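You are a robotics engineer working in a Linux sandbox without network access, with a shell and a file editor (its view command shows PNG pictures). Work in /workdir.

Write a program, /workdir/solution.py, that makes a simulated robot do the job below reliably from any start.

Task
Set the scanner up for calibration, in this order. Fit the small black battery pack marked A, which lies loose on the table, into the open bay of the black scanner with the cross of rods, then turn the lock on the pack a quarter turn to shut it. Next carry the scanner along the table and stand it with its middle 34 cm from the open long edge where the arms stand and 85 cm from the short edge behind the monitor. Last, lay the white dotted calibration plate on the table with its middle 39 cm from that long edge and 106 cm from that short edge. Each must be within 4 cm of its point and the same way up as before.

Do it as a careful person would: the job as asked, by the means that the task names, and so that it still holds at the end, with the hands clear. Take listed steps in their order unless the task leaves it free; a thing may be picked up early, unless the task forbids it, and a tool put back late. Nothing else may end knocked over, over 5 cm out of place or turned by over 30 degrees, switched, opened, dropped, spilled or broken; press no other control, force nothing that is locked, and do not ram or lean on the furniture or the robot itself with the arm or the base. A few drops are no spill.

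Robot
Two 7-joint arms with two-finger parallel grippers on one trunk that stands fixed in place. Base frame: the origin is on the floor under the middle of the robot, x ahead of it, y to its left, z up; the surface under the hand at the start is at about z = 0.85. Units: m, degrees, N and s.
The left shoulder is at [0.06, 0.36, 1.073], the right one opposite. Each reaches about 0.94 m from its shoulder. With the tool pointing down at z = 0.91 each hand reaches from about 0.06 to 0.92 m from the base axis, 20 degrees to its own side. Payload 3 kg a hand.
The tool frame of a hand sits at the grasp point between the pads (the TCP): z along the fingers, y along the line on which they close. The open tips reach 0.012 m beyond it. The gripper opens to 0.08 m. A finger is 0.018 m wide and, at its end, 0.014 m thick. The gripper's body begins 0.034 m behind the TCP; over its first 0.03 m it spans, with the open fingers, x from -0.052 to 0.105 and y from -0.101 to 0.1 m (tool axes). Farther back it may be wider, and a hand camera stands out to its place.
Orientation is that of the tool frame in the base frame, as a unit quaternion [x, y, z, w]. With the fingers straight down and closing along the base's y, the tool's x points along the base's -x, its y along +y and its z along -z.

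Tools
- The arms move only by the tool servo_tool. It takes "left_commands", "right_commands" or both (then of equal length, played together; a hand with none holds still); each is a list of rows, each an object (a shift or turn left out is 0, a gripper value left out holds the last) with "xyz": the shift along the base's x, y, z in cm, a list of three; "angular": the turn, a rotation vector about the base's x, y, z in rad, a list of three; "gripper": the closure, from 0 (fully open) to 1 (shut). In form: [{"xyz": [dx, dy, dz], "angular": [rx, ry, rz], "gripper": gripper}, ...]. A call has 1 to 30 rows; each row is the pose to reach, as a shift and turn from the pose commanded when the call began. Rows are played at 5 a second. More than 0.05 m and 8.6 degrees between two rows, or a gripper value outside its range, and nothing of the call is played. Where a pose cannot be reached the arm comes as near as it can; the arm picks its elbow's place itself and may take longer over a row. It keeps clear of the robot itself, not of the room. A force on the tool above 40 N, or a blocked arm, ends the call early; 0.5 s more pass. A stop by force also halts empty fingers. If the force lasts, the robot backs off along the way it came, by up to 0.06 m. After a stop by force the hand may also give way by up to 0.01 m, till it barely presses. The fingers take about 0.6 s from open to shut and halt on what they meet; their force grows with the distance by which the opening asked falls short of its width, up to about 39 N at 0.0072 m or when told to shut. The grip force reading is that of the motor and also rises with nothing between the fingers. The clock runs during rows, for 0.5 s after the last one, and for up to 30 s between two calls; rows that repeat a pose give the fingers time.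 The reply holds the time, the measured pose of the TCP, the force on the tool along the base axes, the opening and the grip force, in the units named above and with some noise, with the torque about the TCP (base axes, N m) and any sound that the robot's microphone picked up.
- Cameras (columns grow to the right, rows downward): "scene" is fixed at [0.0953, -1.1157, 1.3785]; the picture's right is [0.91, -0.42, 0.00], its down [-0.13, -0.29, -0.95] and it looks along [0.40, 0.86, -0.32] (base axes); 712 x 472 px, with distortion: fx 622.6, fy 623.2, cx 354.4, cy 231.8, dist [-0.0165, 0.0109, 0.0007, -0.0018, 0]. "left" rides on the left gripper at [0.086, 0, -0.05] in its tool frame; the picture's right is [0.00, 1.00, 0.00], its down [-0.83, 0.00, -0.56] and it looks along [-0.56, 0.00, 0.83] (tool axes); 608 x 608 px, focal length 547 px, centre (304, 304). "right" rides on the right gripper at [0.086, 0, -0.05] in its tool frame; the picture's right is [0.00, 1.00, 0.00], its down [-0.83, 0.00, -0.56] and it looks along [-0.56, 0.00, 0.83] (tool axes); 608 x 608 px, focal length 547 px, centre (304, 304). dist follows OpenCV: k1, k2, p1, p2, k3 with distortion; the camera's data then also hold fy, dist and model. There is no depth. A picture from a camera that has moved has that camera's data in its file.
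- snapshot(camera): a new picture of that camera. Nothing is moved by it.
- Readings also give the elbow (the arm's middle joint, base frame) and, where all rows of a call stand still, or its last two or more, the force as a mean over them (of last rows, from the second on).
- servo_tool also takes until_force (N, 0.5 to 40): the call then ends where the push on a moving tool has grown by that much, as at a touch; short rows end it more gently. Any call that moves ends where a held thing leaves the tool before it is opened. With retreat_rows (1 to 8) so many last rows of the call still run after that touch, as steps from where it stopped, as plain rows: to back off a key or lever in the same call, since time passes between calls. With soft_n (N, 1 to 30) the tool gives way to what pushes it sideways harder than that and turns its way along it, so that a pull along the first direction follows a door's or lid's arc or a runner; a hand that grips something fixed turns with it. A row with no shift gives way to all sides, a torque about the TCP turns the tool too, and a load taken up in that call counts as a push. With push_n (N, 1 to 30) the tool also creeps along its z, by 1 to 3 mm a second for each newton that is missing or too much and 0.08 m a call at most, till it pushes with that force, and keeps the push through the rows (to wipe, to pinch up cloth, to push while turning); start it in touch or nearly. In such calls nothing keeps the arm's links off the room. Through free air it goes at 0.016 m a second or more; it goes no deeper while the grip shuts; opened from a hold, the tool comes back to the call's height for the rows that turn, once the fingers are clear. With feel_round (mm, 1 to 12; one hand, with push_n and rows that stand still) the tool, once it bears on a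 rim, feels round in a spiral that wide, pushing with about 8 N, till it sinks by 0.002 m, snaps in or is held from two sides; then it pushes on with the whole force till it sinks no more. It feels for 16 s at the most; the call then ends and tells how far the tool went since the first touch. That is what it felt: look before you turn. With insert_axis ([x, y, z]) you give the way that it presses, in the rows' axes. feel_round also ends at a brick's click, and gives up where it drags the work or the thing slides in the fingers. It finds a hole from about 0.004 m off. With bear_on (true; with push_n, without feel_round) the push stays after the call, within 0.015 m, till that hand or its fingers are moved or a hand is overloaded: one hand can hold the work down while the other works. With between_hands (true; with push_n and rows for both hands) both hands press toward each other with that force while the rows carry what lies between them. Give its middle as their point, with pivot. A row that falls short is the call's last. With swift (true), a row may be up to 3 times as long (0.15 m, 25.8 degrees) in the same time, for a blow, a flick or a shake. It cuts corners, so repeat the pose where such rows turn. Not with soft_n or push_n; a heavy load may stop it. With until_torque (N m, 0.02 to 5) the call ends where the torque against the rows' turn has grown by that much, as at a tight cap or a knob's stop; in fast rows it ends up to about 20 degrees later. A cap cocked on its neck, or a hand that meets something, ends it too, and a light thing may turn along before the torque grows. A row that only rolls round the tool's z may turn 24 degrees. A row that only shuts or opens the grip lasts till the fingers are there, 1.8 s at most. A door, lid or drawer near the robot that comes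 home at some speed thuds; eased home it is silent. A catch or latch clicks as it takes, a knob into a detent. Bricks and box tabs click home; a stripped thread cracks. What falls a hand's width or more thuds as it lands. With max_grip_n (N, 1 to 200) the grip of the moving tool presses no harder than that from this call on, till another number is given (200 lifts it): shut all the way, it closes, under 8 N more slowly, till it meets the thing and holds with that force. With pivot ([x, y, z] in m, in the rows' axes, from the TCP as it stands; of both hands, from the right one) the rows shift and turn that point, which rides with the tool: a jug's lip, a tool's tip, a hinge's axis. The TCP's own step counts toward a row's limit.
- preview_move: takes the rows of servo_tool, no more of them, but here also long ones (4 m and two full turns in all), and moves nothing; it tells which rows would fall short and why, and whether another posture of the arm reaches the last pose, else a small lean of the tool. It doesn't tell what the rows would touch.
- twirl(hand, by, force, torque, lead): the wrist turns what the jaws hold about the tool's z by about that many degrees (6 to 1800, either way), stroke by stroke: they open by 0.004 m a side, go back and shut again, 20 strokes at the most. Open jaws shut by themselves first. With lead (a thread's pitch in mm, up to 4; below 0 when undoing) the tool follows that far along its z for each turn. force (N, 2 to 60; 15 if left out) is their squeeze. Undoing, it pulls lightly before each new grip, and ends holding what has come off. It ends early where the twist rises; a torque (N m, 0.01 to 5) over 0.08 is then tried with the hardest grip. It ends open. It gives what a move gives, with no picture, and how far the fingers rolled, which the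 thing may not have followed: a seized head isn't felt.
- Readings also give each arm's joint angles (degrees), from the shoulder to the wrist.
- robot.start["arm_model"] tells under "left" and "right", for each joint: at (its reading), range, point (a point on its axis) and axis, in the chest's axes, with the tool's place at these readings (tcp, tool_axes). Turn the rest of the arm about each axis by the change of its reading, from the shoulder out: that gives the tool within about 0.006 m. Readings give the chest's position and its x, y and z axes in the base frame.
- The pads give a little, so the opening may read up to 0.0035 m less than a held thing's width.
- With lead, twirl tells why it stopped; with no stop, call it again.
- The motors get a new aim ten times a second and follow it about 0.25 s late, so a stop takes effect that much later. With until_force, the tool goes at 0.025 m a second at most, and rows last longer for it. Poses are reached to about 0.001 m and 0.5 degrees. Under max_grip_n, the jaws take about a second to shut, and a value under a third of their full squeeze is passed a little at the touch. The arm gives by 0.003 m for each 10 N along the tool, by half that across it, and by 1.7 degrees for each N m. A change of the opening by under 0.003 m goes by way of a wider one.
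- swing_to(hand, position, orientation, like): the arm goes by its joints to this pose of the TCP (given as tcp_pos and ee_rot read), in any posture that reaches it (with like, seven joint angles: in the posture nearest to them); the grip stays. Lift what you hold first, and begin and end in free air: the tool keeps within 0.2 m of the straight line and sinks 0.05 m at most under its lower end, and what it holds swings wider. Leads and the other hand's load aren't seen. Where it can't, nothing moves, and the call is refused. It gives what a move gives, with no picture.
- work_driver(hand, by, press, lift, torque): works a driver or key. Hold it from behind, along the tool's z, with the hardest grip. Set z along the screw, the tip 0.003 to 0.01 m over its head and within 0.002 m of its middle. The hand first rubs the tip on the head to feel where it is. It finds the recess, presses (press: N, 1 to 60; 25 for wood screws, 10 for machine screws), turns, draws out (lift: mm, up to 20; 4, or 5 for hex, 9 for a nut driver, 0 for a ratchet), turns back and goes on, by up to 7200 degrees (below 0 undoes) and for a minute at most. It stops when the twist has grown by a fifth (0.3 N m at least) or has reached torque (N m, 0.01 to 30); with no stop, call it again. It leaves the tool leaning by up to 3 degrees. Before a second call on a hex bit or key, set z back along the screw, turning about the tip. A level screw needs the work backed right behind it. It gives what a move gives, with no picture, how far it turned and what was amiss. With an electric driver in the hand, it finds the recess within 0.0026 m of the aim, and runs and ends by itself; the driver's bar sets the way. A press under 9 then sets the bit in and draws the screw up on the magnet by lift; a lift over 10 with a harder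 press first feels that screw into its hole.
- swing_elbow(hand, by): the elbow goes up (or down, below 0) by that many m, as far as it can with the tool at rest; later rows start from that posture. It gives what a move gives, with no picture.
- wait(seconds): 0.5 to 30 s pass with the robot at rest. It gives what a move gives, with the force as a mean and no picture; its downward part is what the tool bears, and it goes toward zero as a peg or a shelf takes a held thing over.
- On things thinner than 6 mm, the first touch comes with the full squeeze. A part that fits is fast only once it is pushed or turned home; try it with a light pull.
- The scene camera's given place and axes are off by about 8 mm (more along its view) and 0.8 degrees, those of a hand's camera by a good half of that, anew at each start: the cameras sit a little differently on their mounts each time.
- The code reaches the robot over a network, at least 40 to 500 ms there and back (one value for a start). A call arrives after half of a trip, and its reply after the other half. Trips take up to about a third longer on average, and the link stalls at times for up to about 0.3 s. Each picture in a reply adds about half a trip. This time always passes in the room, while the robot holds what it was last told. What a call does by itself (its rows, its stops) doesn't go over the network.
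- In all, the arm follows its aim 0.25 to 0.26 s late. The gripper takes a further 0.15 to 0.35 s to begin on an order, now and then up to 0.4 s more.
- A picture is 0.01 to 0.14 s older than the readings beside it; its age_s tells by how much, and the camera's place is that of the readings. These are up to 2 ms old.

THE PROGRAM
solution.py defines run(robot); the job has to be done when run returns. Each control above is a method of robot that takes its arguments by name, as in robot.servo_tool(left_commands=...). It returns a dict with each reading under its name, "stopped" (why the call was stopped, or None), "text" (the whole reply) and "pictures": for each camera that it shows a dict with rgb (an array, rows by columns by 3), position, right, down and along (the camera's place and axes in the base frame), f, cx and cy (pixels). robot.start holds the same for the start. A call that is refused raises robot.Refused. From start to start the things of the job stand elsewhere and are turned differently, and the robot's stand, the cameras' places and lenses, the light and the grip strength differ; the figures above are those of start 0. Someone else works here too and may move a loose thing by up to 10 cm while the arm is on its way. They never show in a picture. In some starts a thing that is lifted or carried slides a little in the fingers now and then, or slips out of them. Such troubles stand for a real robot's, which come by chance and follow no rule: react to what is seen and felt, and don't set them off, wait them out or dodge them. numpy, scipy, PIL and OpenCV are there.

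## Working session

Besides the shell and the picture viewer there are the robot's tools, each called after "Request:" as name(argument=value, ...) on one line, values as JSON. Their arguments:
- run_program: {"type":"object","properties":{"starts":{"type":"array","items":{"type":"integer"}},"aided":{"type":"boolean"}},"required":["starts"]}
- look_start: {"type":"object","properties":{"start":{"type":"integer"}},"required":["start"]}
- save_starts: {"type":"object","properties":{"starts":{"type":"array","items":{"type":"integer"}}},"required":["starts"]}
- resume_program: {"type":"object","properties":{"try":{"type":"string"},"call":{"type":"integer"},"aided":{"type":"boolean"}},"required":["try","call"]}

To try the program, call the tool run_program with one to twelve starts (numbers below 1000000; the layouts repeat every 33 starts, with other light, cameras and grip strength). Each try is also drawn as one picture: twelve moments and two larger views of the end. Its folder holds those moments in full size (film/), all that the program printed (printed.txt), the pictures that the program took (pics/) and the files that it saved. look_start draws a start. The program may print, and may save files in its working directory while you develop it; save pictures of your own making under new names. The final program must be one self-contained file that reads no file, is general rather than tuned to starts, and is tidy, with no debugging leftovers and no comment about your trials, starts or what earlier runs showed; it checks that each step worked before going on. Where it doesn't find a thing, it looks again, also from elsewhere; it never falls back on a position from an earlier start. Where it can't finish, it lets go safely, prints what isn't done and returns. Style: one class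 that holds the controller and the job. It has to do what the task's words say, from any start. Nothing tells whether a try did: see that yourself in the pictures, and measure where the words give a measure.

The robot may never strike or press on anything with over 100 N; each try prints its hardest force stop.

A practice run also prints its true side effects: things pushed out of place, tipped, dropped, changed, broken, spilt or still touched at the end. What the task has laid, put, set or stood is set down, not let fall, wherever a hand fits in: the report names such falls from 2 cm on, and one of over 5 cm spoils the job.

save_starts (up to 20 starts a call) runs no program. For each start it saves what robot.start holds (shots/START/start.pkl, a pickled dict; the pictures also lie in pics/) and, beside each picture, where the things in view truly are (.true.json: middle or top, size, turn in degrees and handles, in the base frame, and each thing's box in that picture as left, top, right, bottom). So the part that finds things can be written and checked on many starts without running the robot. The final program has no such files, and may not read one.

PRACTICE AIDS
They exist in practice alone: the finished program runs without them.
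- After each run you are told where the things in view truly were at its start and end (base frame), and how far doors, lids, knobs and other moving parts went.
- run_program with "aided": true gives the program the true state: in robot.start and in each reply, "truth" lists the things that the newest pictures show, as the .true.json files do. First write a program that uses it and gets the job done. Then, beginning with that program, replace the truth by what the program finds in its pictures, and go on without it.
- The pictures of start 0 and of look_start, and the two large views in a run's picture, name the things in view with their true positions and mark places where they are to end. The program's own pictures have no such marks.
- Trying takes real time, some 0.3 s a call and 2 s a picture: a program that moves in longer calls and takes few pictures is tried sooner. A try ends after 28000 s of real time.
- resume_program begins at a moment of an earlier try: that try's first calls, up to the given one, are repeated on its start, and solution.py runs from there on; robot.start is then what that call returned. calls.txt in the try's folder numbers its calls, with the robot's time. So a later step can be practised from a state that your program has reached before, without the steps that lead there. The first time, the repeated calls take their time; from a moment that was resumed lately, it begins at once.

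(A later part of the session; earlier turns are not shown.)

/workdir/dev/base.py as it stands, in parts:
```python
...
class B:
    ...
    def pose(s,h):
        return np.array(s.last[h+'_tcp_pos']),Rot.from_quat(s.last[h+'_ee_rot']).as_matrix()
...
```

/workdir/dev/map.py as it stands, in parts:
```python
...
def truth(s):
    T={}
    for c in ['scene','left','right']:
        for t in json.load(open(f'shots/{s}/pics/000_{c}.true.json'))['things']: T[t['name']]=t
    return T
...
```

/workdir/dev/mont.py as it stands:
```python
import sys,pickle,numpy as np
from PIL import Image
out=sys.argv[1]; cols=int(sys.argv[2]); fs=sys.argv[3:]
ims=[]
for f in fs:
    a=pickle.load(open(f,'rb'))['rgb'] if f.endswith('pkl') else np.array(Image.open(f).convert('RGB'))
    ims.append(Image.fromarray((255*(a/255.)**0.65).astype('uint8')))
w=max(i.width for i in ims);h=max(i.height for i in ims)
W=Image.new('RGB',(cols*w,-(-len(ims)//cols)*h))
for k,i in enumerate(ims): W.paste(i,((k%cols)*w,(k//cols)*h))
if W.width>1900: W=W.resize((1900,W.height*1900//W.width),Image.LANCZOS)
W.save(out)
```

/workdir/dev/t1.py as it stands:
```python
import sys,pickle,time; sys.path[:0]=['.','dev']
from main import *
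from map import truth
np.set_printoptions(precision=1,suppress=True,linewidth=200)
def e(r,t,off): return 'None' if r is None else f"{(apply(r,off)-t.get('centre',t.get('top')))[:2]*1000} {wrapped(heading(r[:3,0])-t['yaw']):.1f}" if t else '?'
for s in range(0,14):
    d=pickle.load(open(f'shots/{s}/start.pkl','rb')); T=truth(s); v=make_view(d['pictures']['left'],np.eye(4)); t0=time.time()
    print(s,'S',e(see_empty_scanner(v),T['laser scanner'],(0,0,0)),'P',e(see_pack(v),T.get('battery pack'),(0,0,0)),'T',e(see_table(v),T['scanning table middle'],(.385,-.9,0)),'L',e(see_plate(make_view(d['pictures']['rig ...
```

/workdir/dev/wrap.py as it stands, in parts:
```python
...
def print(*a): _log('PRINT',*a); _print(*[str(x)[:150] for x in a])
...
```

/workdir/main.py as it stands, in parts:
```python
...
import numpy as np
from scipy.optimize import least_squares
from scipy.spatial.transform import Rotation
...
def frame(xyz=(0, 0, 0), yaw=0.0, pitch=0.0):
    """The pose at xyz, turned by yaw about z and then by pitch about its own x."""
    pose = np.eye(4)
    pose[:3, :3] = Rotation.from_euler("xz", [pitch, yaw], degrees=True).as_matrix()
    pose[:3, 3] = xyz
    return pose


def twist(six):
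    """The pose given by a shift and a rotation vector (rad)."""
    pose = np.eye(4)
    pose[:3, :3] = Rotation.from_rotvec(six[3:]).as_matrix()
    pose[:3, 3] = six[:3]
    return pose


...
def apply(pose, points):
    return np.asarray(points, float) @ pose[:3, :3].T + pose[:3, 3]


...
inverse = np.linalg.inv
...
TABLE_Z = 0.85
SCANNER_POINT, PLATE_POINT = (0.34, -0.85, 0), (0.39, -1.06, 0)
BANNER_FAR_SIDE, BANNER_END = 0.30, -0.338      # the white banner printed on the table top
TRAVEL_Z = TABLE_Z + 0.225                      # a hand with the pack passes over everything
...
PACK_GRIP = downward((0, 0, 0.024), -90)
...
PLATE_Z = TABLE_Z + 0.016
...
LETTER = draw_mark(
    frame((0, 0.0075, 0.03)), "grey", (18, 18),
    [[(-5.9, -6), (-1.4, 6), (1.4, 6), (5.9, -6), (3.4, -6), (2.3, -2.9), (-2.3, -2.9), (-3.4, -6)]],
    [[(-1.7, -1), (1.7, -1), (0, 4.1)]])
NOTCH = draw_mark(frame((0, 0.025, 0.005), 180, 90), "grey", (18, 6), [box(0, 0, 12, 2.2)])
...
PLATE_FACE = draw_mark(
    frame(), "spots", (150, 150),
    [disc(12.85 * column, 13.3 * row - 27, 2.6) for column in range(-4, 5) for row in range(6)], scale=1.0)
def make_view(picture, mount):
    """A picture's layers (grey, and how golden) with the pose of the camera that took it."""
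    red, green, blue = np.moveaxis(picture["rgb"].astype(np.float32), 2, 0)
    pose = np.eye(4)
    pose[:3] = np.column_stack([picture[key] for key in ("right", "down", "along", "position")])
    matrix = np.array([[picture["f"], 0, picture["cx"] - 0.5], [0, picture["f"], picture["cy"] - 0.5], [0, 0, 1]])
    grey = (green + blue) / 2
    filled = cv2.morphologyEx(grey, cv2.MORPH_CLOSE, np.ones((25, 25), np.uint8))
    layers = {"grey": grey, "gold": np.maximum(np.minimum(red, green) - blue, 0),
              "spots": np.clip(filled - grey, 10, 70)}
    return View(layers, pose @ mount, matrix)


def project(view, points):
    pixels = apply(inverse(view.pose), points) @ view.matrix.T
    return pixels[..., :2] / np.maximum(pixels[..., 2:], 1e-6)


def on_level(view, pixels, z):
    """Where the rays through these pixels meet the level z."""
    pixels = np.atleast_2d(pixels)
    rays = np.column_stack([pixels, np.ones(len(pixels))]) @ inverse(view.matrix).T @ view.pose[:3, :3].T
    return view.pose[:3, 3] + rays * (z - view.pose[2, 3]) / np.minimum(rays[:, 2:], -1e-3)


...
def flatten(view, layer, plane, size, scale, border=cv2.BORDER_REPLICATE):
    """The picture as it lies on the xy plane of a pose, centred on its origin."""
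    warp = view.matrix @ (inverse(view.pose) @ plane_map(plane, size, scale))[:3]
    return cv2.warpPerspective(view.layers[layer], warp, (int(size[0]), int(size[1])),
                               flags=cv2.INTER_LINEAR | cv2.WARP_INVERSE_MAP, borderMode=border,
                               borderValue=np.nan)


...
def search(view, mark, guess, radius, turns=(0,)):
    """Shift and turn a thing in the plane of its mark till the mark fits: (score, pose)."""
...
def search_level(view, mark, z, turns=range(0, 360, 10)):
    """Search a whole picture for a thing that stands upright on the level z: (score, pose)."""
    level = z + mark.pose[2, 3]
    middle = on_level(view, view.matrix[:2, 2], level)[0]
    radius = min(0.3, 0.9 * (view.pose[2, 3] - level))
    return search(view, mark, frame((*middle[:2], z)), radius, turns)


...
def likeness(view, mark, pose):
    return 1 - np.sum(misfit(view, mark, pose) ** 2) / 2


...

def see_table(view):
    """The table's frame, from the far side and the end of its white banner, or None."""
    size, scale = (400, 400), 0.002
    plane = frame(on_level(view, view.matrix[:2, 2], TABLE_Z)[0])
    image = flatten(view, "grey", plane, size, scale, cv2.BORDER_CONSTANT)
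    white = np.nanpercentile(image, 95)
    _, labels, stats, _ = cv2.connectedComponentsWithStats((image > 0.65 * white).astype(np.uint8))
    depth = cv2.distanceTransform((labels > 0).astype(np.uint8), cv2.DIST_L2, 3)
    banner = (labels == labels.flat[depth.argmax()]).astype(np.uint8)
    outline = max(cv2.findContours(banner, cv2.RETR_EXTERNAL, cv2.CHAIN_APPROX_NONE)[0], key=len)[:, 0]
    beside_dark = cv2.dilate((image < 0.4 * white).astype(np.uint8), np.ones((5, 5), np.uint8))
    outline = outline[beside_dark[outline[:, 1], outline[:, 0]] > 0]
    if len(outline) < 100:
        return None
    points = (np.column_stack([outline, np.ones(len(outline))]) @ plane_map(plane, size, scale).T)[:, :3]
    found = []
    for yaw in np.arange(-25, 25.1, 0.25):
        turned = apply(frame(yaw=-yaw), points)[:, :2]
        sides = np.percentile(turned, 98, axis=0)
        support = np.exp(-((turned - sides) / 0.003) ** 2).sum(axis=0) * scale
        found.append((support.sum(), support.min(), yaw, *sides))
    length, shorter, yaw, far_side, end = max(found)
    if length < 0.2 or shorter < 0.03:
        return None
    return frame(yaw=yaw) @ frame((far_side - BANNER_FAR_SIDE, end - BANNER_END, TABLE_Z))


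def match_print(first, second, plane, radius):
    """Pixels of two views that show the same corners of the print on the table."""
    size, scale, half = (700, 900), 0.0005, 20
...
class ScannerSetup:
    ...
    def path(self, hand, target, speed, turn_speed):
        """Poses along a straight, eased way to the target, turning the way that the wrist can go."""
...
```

View /workdir/pics/a.png

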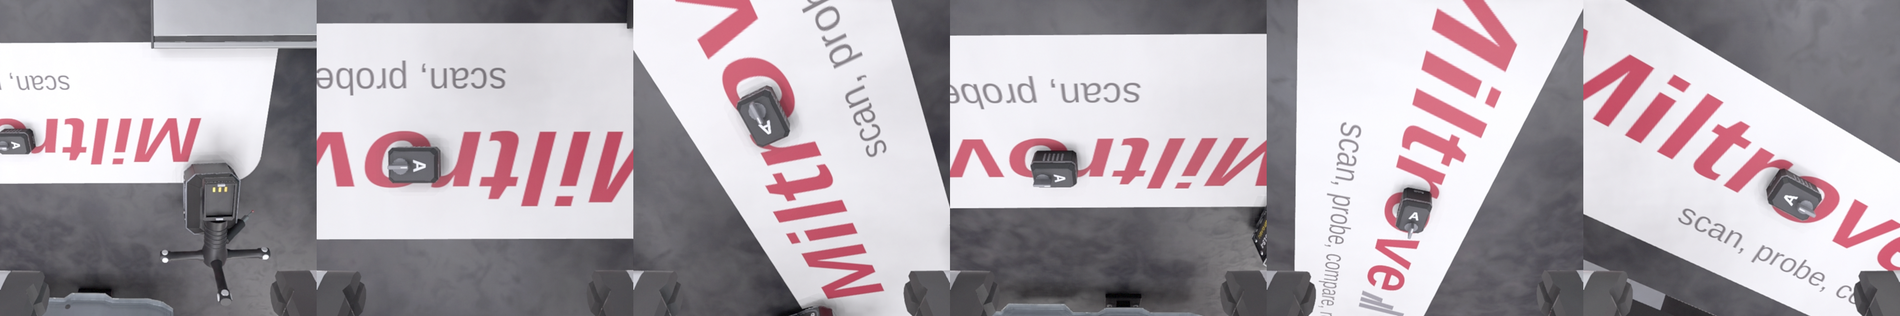

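```bash
cd /workdir; cat > dev/edit.py <<'E'
import re
def put(name,text,path='main.py'):
    """replace a top-level function or a method (with decorators left alone)"""
    s=open(path).read()
    m=re.search(r'^( *)def '+name+r'\(',s,re.M); ind=len(m.group(1))
    lines=s[m.start():].split('\n'); n=1
    while n<len(lines) and (not lines[n].strip() or len(lines[n])-len(lines[n].lstrip())>ind): n+=1
    while not lines[n-1].strip(): n-=1
    open(path,'w').write(s[:m.start()]+text.strip('\n')+'\n'+'\n'.join(lines[n:]))
def sub(a,b,path='main.py'):
    s=open(path).read(); assert s.count(a)==1,(s.count(a),a); open(path,'w').write(s.replace(a,b))
E
python - <<'E'
import sys; sys.path.insert(0,'dev')
from edit import *
put('see_table','''
def see_table(view):
    """The table's frame, from the far side and the end of its white banner, or None."""
    size, scale = 400, 0.002
    middle = on_level(view, view.matrix[:2, 2], TABLE_Z)[0]
    level = np.percentile(view.layers["grey"], 92)

    def border(white, dark):
        """The length and the column of the longest border with broad white before it and dark after."""
        before = uniform_filter1d(white * 1.0, 75, origin=37, mode="constant")
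        lengths = ((before > 0.5) & np.roll(white, 1, 1) & np.roll(white, 8, 1)
                   & np.roll(dark, -1, 1) & np.roll(dark, -12, 1)).sum(axis=0) * scale
        lengths = np.convolve(lengths, [0.25, 0.5, 0.25], "same")
        return lengths.max(), lengths.argmax()

    found = []
    for yaw in np.arange(-20, 20.1, 0.25):
        image = flatten(view, "light", frame(middle, yaw), (size, size), scale, cv2.BORDER_CONSTANT)
        white, dark = image > 0.65 * level, image < 0.55 * level
        length, column = border(white, dark)
        band = slice(max(column - 100, 0), column + 1)
        breadth, row = border(white[:, band].T, dark[:, band].T)
        found.append((length + breadth, breadth, yaw, column, row))
    total, breadth, yaw, *corner = max(found)
    if total < 0.18 or breadth < 0.04:
        return None
    offset = (np.array(corner) - (size - 1) / 2) * scale - (BANNER_FAR_SIDE, BANNER_END)
    return frame(middle, yaw) @ frame((*offset, 0))
''')
sub('from scipy.optimize','from scipy.ndimage import uniform_filter1d\nfrom scipy.optimize')
sub('layers = {"grey": grey, ','layers = {"grey": grey, "light": np.maximum(red, grey), ')
sub('0.30, -0.338','0.30, -0.33')
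E
cat > dev/t2.py <<'E'
exec(open('dev/t1.py').read().split('for s in')[0])
for s in range(0,36):
    d=pickle.load(open(f'shots/{s}/start.pkl','rb')); T=truth(s); v=make_view(d['pictures']['left'],np.eye(4)); t0=time.time()
    sc,p=search_level(make_view(d['pictures']['right'],np.eye(4)),PLATE_FACE,PLATE_Z,range(0,180,2))
    print(s,'T',e(see_table(v),T['scanning table middle'],(.385,-.9,0)),'L',round(sc,2),e(p,T['calibration plate'],(0,0,0)),end=' | ' if s%2==0 else '\n')
E
python dev/t2.py;  cat main.py dev/wrap.py > solution.py
cat > dev/lg.sh <<'E'
#!/bin/bash
# compact log of the newest run of a start
cat $(ls -d /workdir/runs/*_start$1 | tail -1)/log.txt | sed 's/ q\[[^]]*\]//; s/, /,/g; s/ servo / /; s/; the commanded pose.*//; s/the force on the tool changed by as much as was asked/TOUCH/' | grep -v "snap \|l2 .*F\|r2 .*F" | cut -c1-220
E
chmod +x dev/lg.sh
```

```text
0 T None L 0.31 [-49.  453.7] -18.0 | 1 T None L 0.42 [ 424.3 -126.7] -169.0
2 T None L 0.59 [-13.   -9.9] -1.0 | 3 T None L 0.45 [ 43.2 -21.7] -179.0
4 T None L 0.39 [ 411.1 -164.9] -32.0 | 5 T None L 0.73 [12.4 -7.3] -180.0
6 T None L 0.45 [ 33.5 -10.7] -180.0 | 7 T [-6.6 -3.5] -0.5 L 0.46 [ 22.4 -24.9] -91.0
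8 T None L 0.34 [-165.2  184.8] -41.0 | 9 T None L 0.41 [414.6 -65.4] 179.0
10 T [-4.1  0.3] -0.2 L 0.45 [12.  29.2] 91.0 | 11 T None L 0.4 [ 336.9 -274.3] 61.0
12 T [-11.1   3.1] -0.5 L 0.42 [ -4.2 -14.8] -1.0 | 13 T None L 0.33 [ 57.4 254.2] 67.0
14 T [-12.7  -0.6] -0.2 L 0.56 [27.5 -0.2] -180.0 | 15 T [-8.3  3.9] 0.5 L 0.56 [17.7 19.4] -179.0
16 T [4.9 2.2] 0.0 L 0.43 [-11.1 -20.3] -164.0 | 17 T None L 0.48 [ 33.  -13.7] -180.0
18 T None L 0.39 [ 41.3 -26. ] 123.0 | 19 T None L 0.66 [ 4.2 -3.8] 0.0
20 T None L 0.34 [ 56.2 -42.8] -179.0 | 21 T None L 0.62 [10.5 -5.2] 1.0
22 T None L 0.44 [ 19.3 -12.5] 0.0 | 23 T None L 0.39 [-274.3  446.3] -105.0
24 T None L 0.41 [ 54.9 469.6] -90.0 | 25 T [-11.  -1.] 0.0 L 0.42 [ 112.4 -274.4] -22.0
26 T [-9.3  1.5] -0.5 L 0.51 [15.5 28.3] 0.0 | 27 T None L 0.49 [-15.5  -4.9] 0.0
28 T [-1.6  5.1] 0.5 L 0.39 [-13.8 -10.1] -179.0 | 29 T [ 7.1 17.8] 0.2 L 0.39 [  26.5 -121.1] 112.0
30 T None L 0.38 [39.2 17. ] 1.0 | 31 T [ 480.4 -106.5] -1.5 L 0.53 [ 24.2 -18.9] 0.0
32 T [-8.8  3.4] -0.2 L 0.37 [ 11.2 -12.6] -89.0 | 33 T None L 0.41 [-113.9  -28.1] 56.0
34 T None L 0.46 [-23.7 -64.2] -171.0 | 35 T None L 0.61 [-16.4   0.4] 1.0
```

Request:
run_program(starts=[3], aided=true)

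```text
start 3: the program ran to its end; ended at 92 s after 46 calls; force stops 0; side effects: scanner/cap is still touched; picture: runs/007_start3/film.png
truly, at the start (base frame, m): laser scanner middle [0.703, 0.417, 0.939], turned 92.0 degrees; scanner battery lock middle [0.6, 0.089, 0.885], turned to 90.0 degrees (shut 0.0, open 90.0); scanning table middle top [0.775, -0.07, 0.85], turned 0.0 degrees; calibration plate middle [0.658, -0.249, 0.858], turned -177.0 degrees; scanning table near end top [0.78, -0.23, 0.85], turned 0.0 degrees; battery pack middle [0.6, 0.1, 0.865], turned 0.0 degrees; upright monitor middle [0.64, 0.711, 1.185], turned 0.0 degrees
truly, at the end (base frame, m): laser scanner middle [0.703, 0.417, 0.939], turned 92.0 degrees; scanner battery lock middle [0.664, 0.416, 1.088], turned to 90.0 degrees (shut 0.0, open 90.0); scanning table middle top [0.775, -0.07, 0.85], turned 0.0 degrees; calibration plate middle [0.658, -0.249, 0.858], turned -177.0 degrees; scanning table near end top [0.78, -0.23, 0.85], turned 0.0 degrees; battery pack middle [0.653, 0.415, 1.067], turned 91.0 degrees; upright monitor middle [0.64, 0.711, 1.185], turned 0.0 degrees; scan button middle [0.722, -0.55, 0.904], slid to -0.0 (shut 0.0, open 0.003)
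truly, parts that move: scanner battery lock turns from 0 (shut) to 90 (open) degrees: 90 at the start, 90 to 90 on the way, 90 at the end; scan button slides from 0 (shut) to 3 (open) mm: -0 at the start, -0 to -0 on the way, -0 at the end
fit_pack: the pack is not seen in the fingers
fit_pack: the pack is not seen in the fingers
fit_pack: the pack is not seen in the fingers
```

```bash
cd /workdir; dev/lg.sh 3 | tail -n +14
```

```text
   SEE fit_mount [-0.0003 -0.0078  0.0007] yaw 0.2 tilt 0.5  (2.4s)
   SEE see_table [ 0.7681 -0.068   0.85  ] yaw -0.2 tilt 0.0 err [-6.9  2.   0. ] -0.2 (0.4s)
#20 t=41.5 l22 [0.6402,0.4015,1.1805] y-0.1 l0.3 F[-0.7,0.2,-0.4] Tz0.0 w0.08  
#21 t=42.7 l1 [0.641,0.4021,1.1802] y-0.2 l0.2 F[0.1,-0.5,-1.2] Tz0.03 w0.08  
   SEE see_empty_scanner [0.7026 0.417  0.939 ] yaw 92.0 tilt 0.0 err [-0.4  0.   0. ] 0.0 (0.9s)
#24 t=49.1 l13 [0.4524,0.1332,1.1794] y-0.1 l0.1 F[0.4,-0.3,0.4] Tz0.01 w0.08  
   SEE see_pack [0.5991 0.1003 0.865 ] yaw -0.2 tilt 0.0 err [-0.9  0.3  0. ] -0.2 (1.2s)
#27 t=53.8 l3 [0.4526,0.1334,1.1795] y0.3 l0.1 F[-0.02,-0.06,0.16] Tz0.0 w0.0701 {'max_grip_n': 200} 
#28 t=57.6 l15 [0.5984,0.0996,1.0743] y-90.6 l0.3 F[-0.3,0.5,0.6] Tz0.03 w0.0701  
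#29 t=60.1 l8 [0.5979,0.102,0.9252] y-90.2 l0.3 F[0.7,0.0,-0.2] Tz0.01 w0.0701  
   SEE see_pack [0.5995 0.1003 0.865 ] yaw 0.1 tilt 0.0 err [-0.5  0.3  0. ] 0.1 (0.1s)
#31 t=62.5 l4 [0.6005,0.0989,0.9097] y-89.7 l0.2 F[0.0,-0.1,1.0] Tz-0.03 w0.0701  
#32 t=65.1 l4 [0.6,0.1003,0.8733] y-89.8 l0.4 F[0.8,0.7,0.5] Tz0.02 w0.0701 {'until_force': 6} 
#33 t=67.0 l3 [0.6,0.1004,0.8731] y-89.8 l0.4 F[0.01,-0.03,-0.15] Tz0.0 w0.0356 {'max_grip_n': 200} 
#34 t=70.2 l12 [0.6003,0.1001,1.0746] y-89.7 l0.4 F[0.0,-0.2,-0.6] Tz0.02 w0.0356  
      TRUE battery pack [0.6,0.1,1.066] 0.0 0
#35 t=74.4 l16 [0.6505,0.4161,1.0739] y1.8 l0.1 F[-0.7,0.8,-1.1] Tz-0.01 w0.0356  
      TRUE battery pack [0.651,0.416,1.066] 92.0 0
      TRUE battery pack [0.651,0.416,1.066] 91.0 0
   SEE see_empty_scanner [0.7019 0.4167 0.939 ] yaw 92.1 tilt 0.0 err [-1.1 -0.3  0. ] 0.1 (0.4s)
   SEE see_held_pack None (0.1s)
PRINT fit_pack: the pack is not seen in the fingers
#37 t=77.7 l7 [0.5983,0.4173,1.1817] y0.3 l0.2 F[0.1,0.3,-1.3] Tz0.01 w0.0356  
      TRUE battery pack [0.599,0.417,1.174] 90.0 0
      TRUE battery pack [0.599,0.417,1.173] 90.0 0
   SEE see_empty_scanner [0.7022 0.4167 0.939 ] yaw 92.1 tilt 0.0 err [-0.8 -0.3  0. ] 0.1 (0.9s)
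#40 t=82.8 l7 [0.653,0.4129,1.0737] y1.5 l0.5 F[0.4,0.2,-0.2] Tz0.0 w0.0356  
      TRUE battery pack [0.653,0.413,1.065] 91.0 1
   SEE see_empty_scanner [0.7023 0.4167 0.939 ] yaw 92.1 tilt 0.0 err [-0.7 -0.3  0. ] 0.1 (0.4s)
   SEE see_held_pack None (0.1s)
PRINT fit_pack: the pack is not seen in the fingers
#42 t=86.3 l7 [0.5954,0.4178,1.18] y0.6 l0.2 F[0.2,-0.5,-0.7] Tz-0.01 w0.0356  
      TRUE battery pack [0.596,0.418,1.172] 90.0 0
      TRUE battery pack [0.596,0.418,1.172] 90.0 0
   SEE see_empty_scanner [0.7021 0.4171 0.939 ] yaw 92.1 tilt 0.0 err [-0.9  0.1  0. ] 0.1 (1.0s)
#45 t=91.5 l7 [0.6532,0.4152,1.0756] y1.6 l0.4 F[0.6,-1.1,-0.5] Tz-0.01 w0.0356  
      TRUE battery pack [0.653,0.415,1.067] 91.0 0
   SEE see_empty_scanner [0.7021 0.4167 0.939 ] yaw 92.0 tilt 0.0 err [-0.9 -0.3  0. ] 0.0 (0.4s)
   SEE see_held_pack None (0.1s)
PRINT fit_pack: the pack is not seen in the fingers
```

```bash
cd /workdir; python dev/mont.py pics/a.png 2 runs/007_start3/v030.pkl runs/007_start3/v036.pkl; python - <<'E'
import pickle
from main import *
np.set_printoptions(precision=4,suppress=True)
p=pickle.load(open('runs/007_start3/v036.pkl','rb')); v=make_view(p,p['mount']); g=p['tool']@inverse(PACK_GRIP)
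print(likeness(v,LETTER,g),likeness(v,NOTCH,g),search(v,LETTER,g,.02)[0],project(v,apply(g,[[0,.0015,.03],[0,.0135,.03],[0,.025,.005]])))
E
```

```text
-0.12302482 0.6606095 0.4838533401489258 [[307.5904 647.1247]
 [307.5351 607.4264]
 [306.5383 418.6865]]
```

View /workdir/pics/a.png

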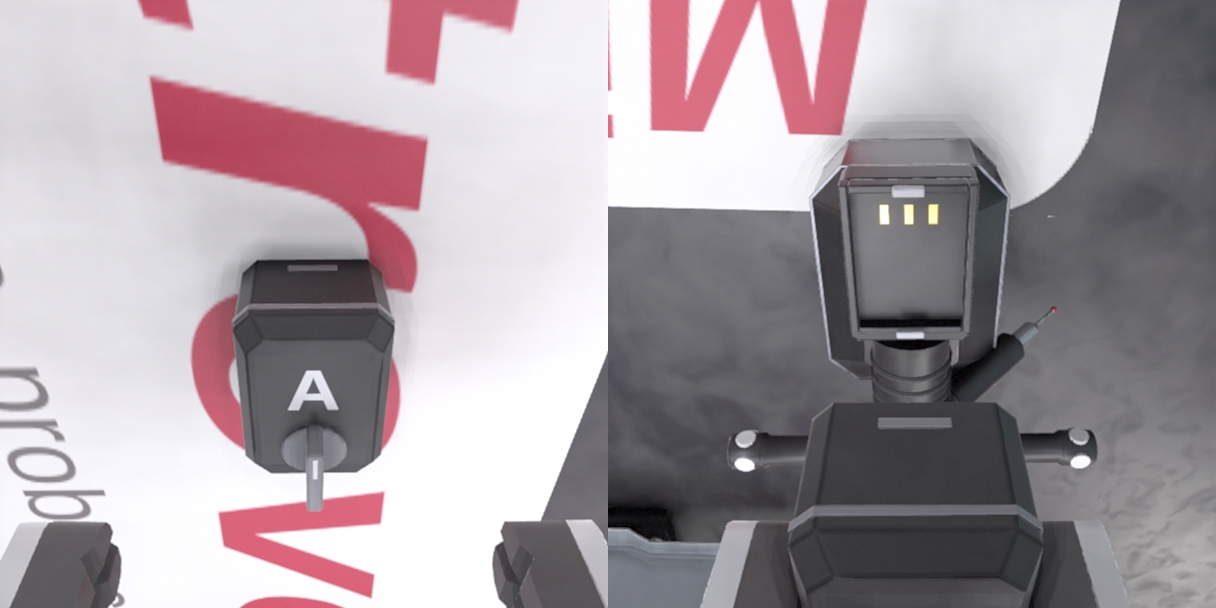

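```bash
cd /workdir; cat > dev/t3.py <<'E'
import pickle,sys; sys.path[:0]=['.','dev']
from main import *
np.set_printoptions(precision=4,suppress=True)
def V(f,m=None):
    p=pickle.load(open(f,'rb')); return p,make_view(p,p['mount'] if m is None else m)
def show(v,T,w,h,k=15):
    im=flatten(v,'grey',T,(w*k,h*k),1e-3/k)[::-1]; o=cv2.cvtColor((255*np.clip(im/160,0,1)**.7).astype('uint8'),cv2.COLOR_GRAY2BGR); g=o.copy()
    for t in range(-40,40,2):
        cv2.line(g,(int(w*k/2+t*k),0),(int(w*k/2+t*k),999),(255,255,0) if t else (0,0,255)); cv2.line(g,(0,int(h*k/2+t*k)),(999,int(h*k/2+t*k)),(255,255,0) if t else (0,0,255))
    return cv2.addWeighted(o,.8,g,.2,0)
if __name__=='__main__':
    m0=twist(np.load('dev/m0.npy')[:6])
    p,v=V('runs/007_start3/v036.pkl'); g=p['tool']@inverse(PACK_GRIP)@frame((0,0,.0009))
    L=[(v,g),(V('runs/007_start3/v030.pkl')[1],frame((.6,.1,.85))),(V('runs/004_start0/s03.pkl',m0)[1],frame((.6,.1,.85)))]
    cv2.imwrite('pics/a.png',np.hstack([np.vstack([show(v,g@frame((0,.025,.014),180,90),40,32),np.hstack([show(v,g@frame((s*.0162,.0232,.022),180-s*45,90),10,10,30) for s in(1,-1)])]) for v,g in L]))
E
python dev/t3.py
```

```text
(no output)
```

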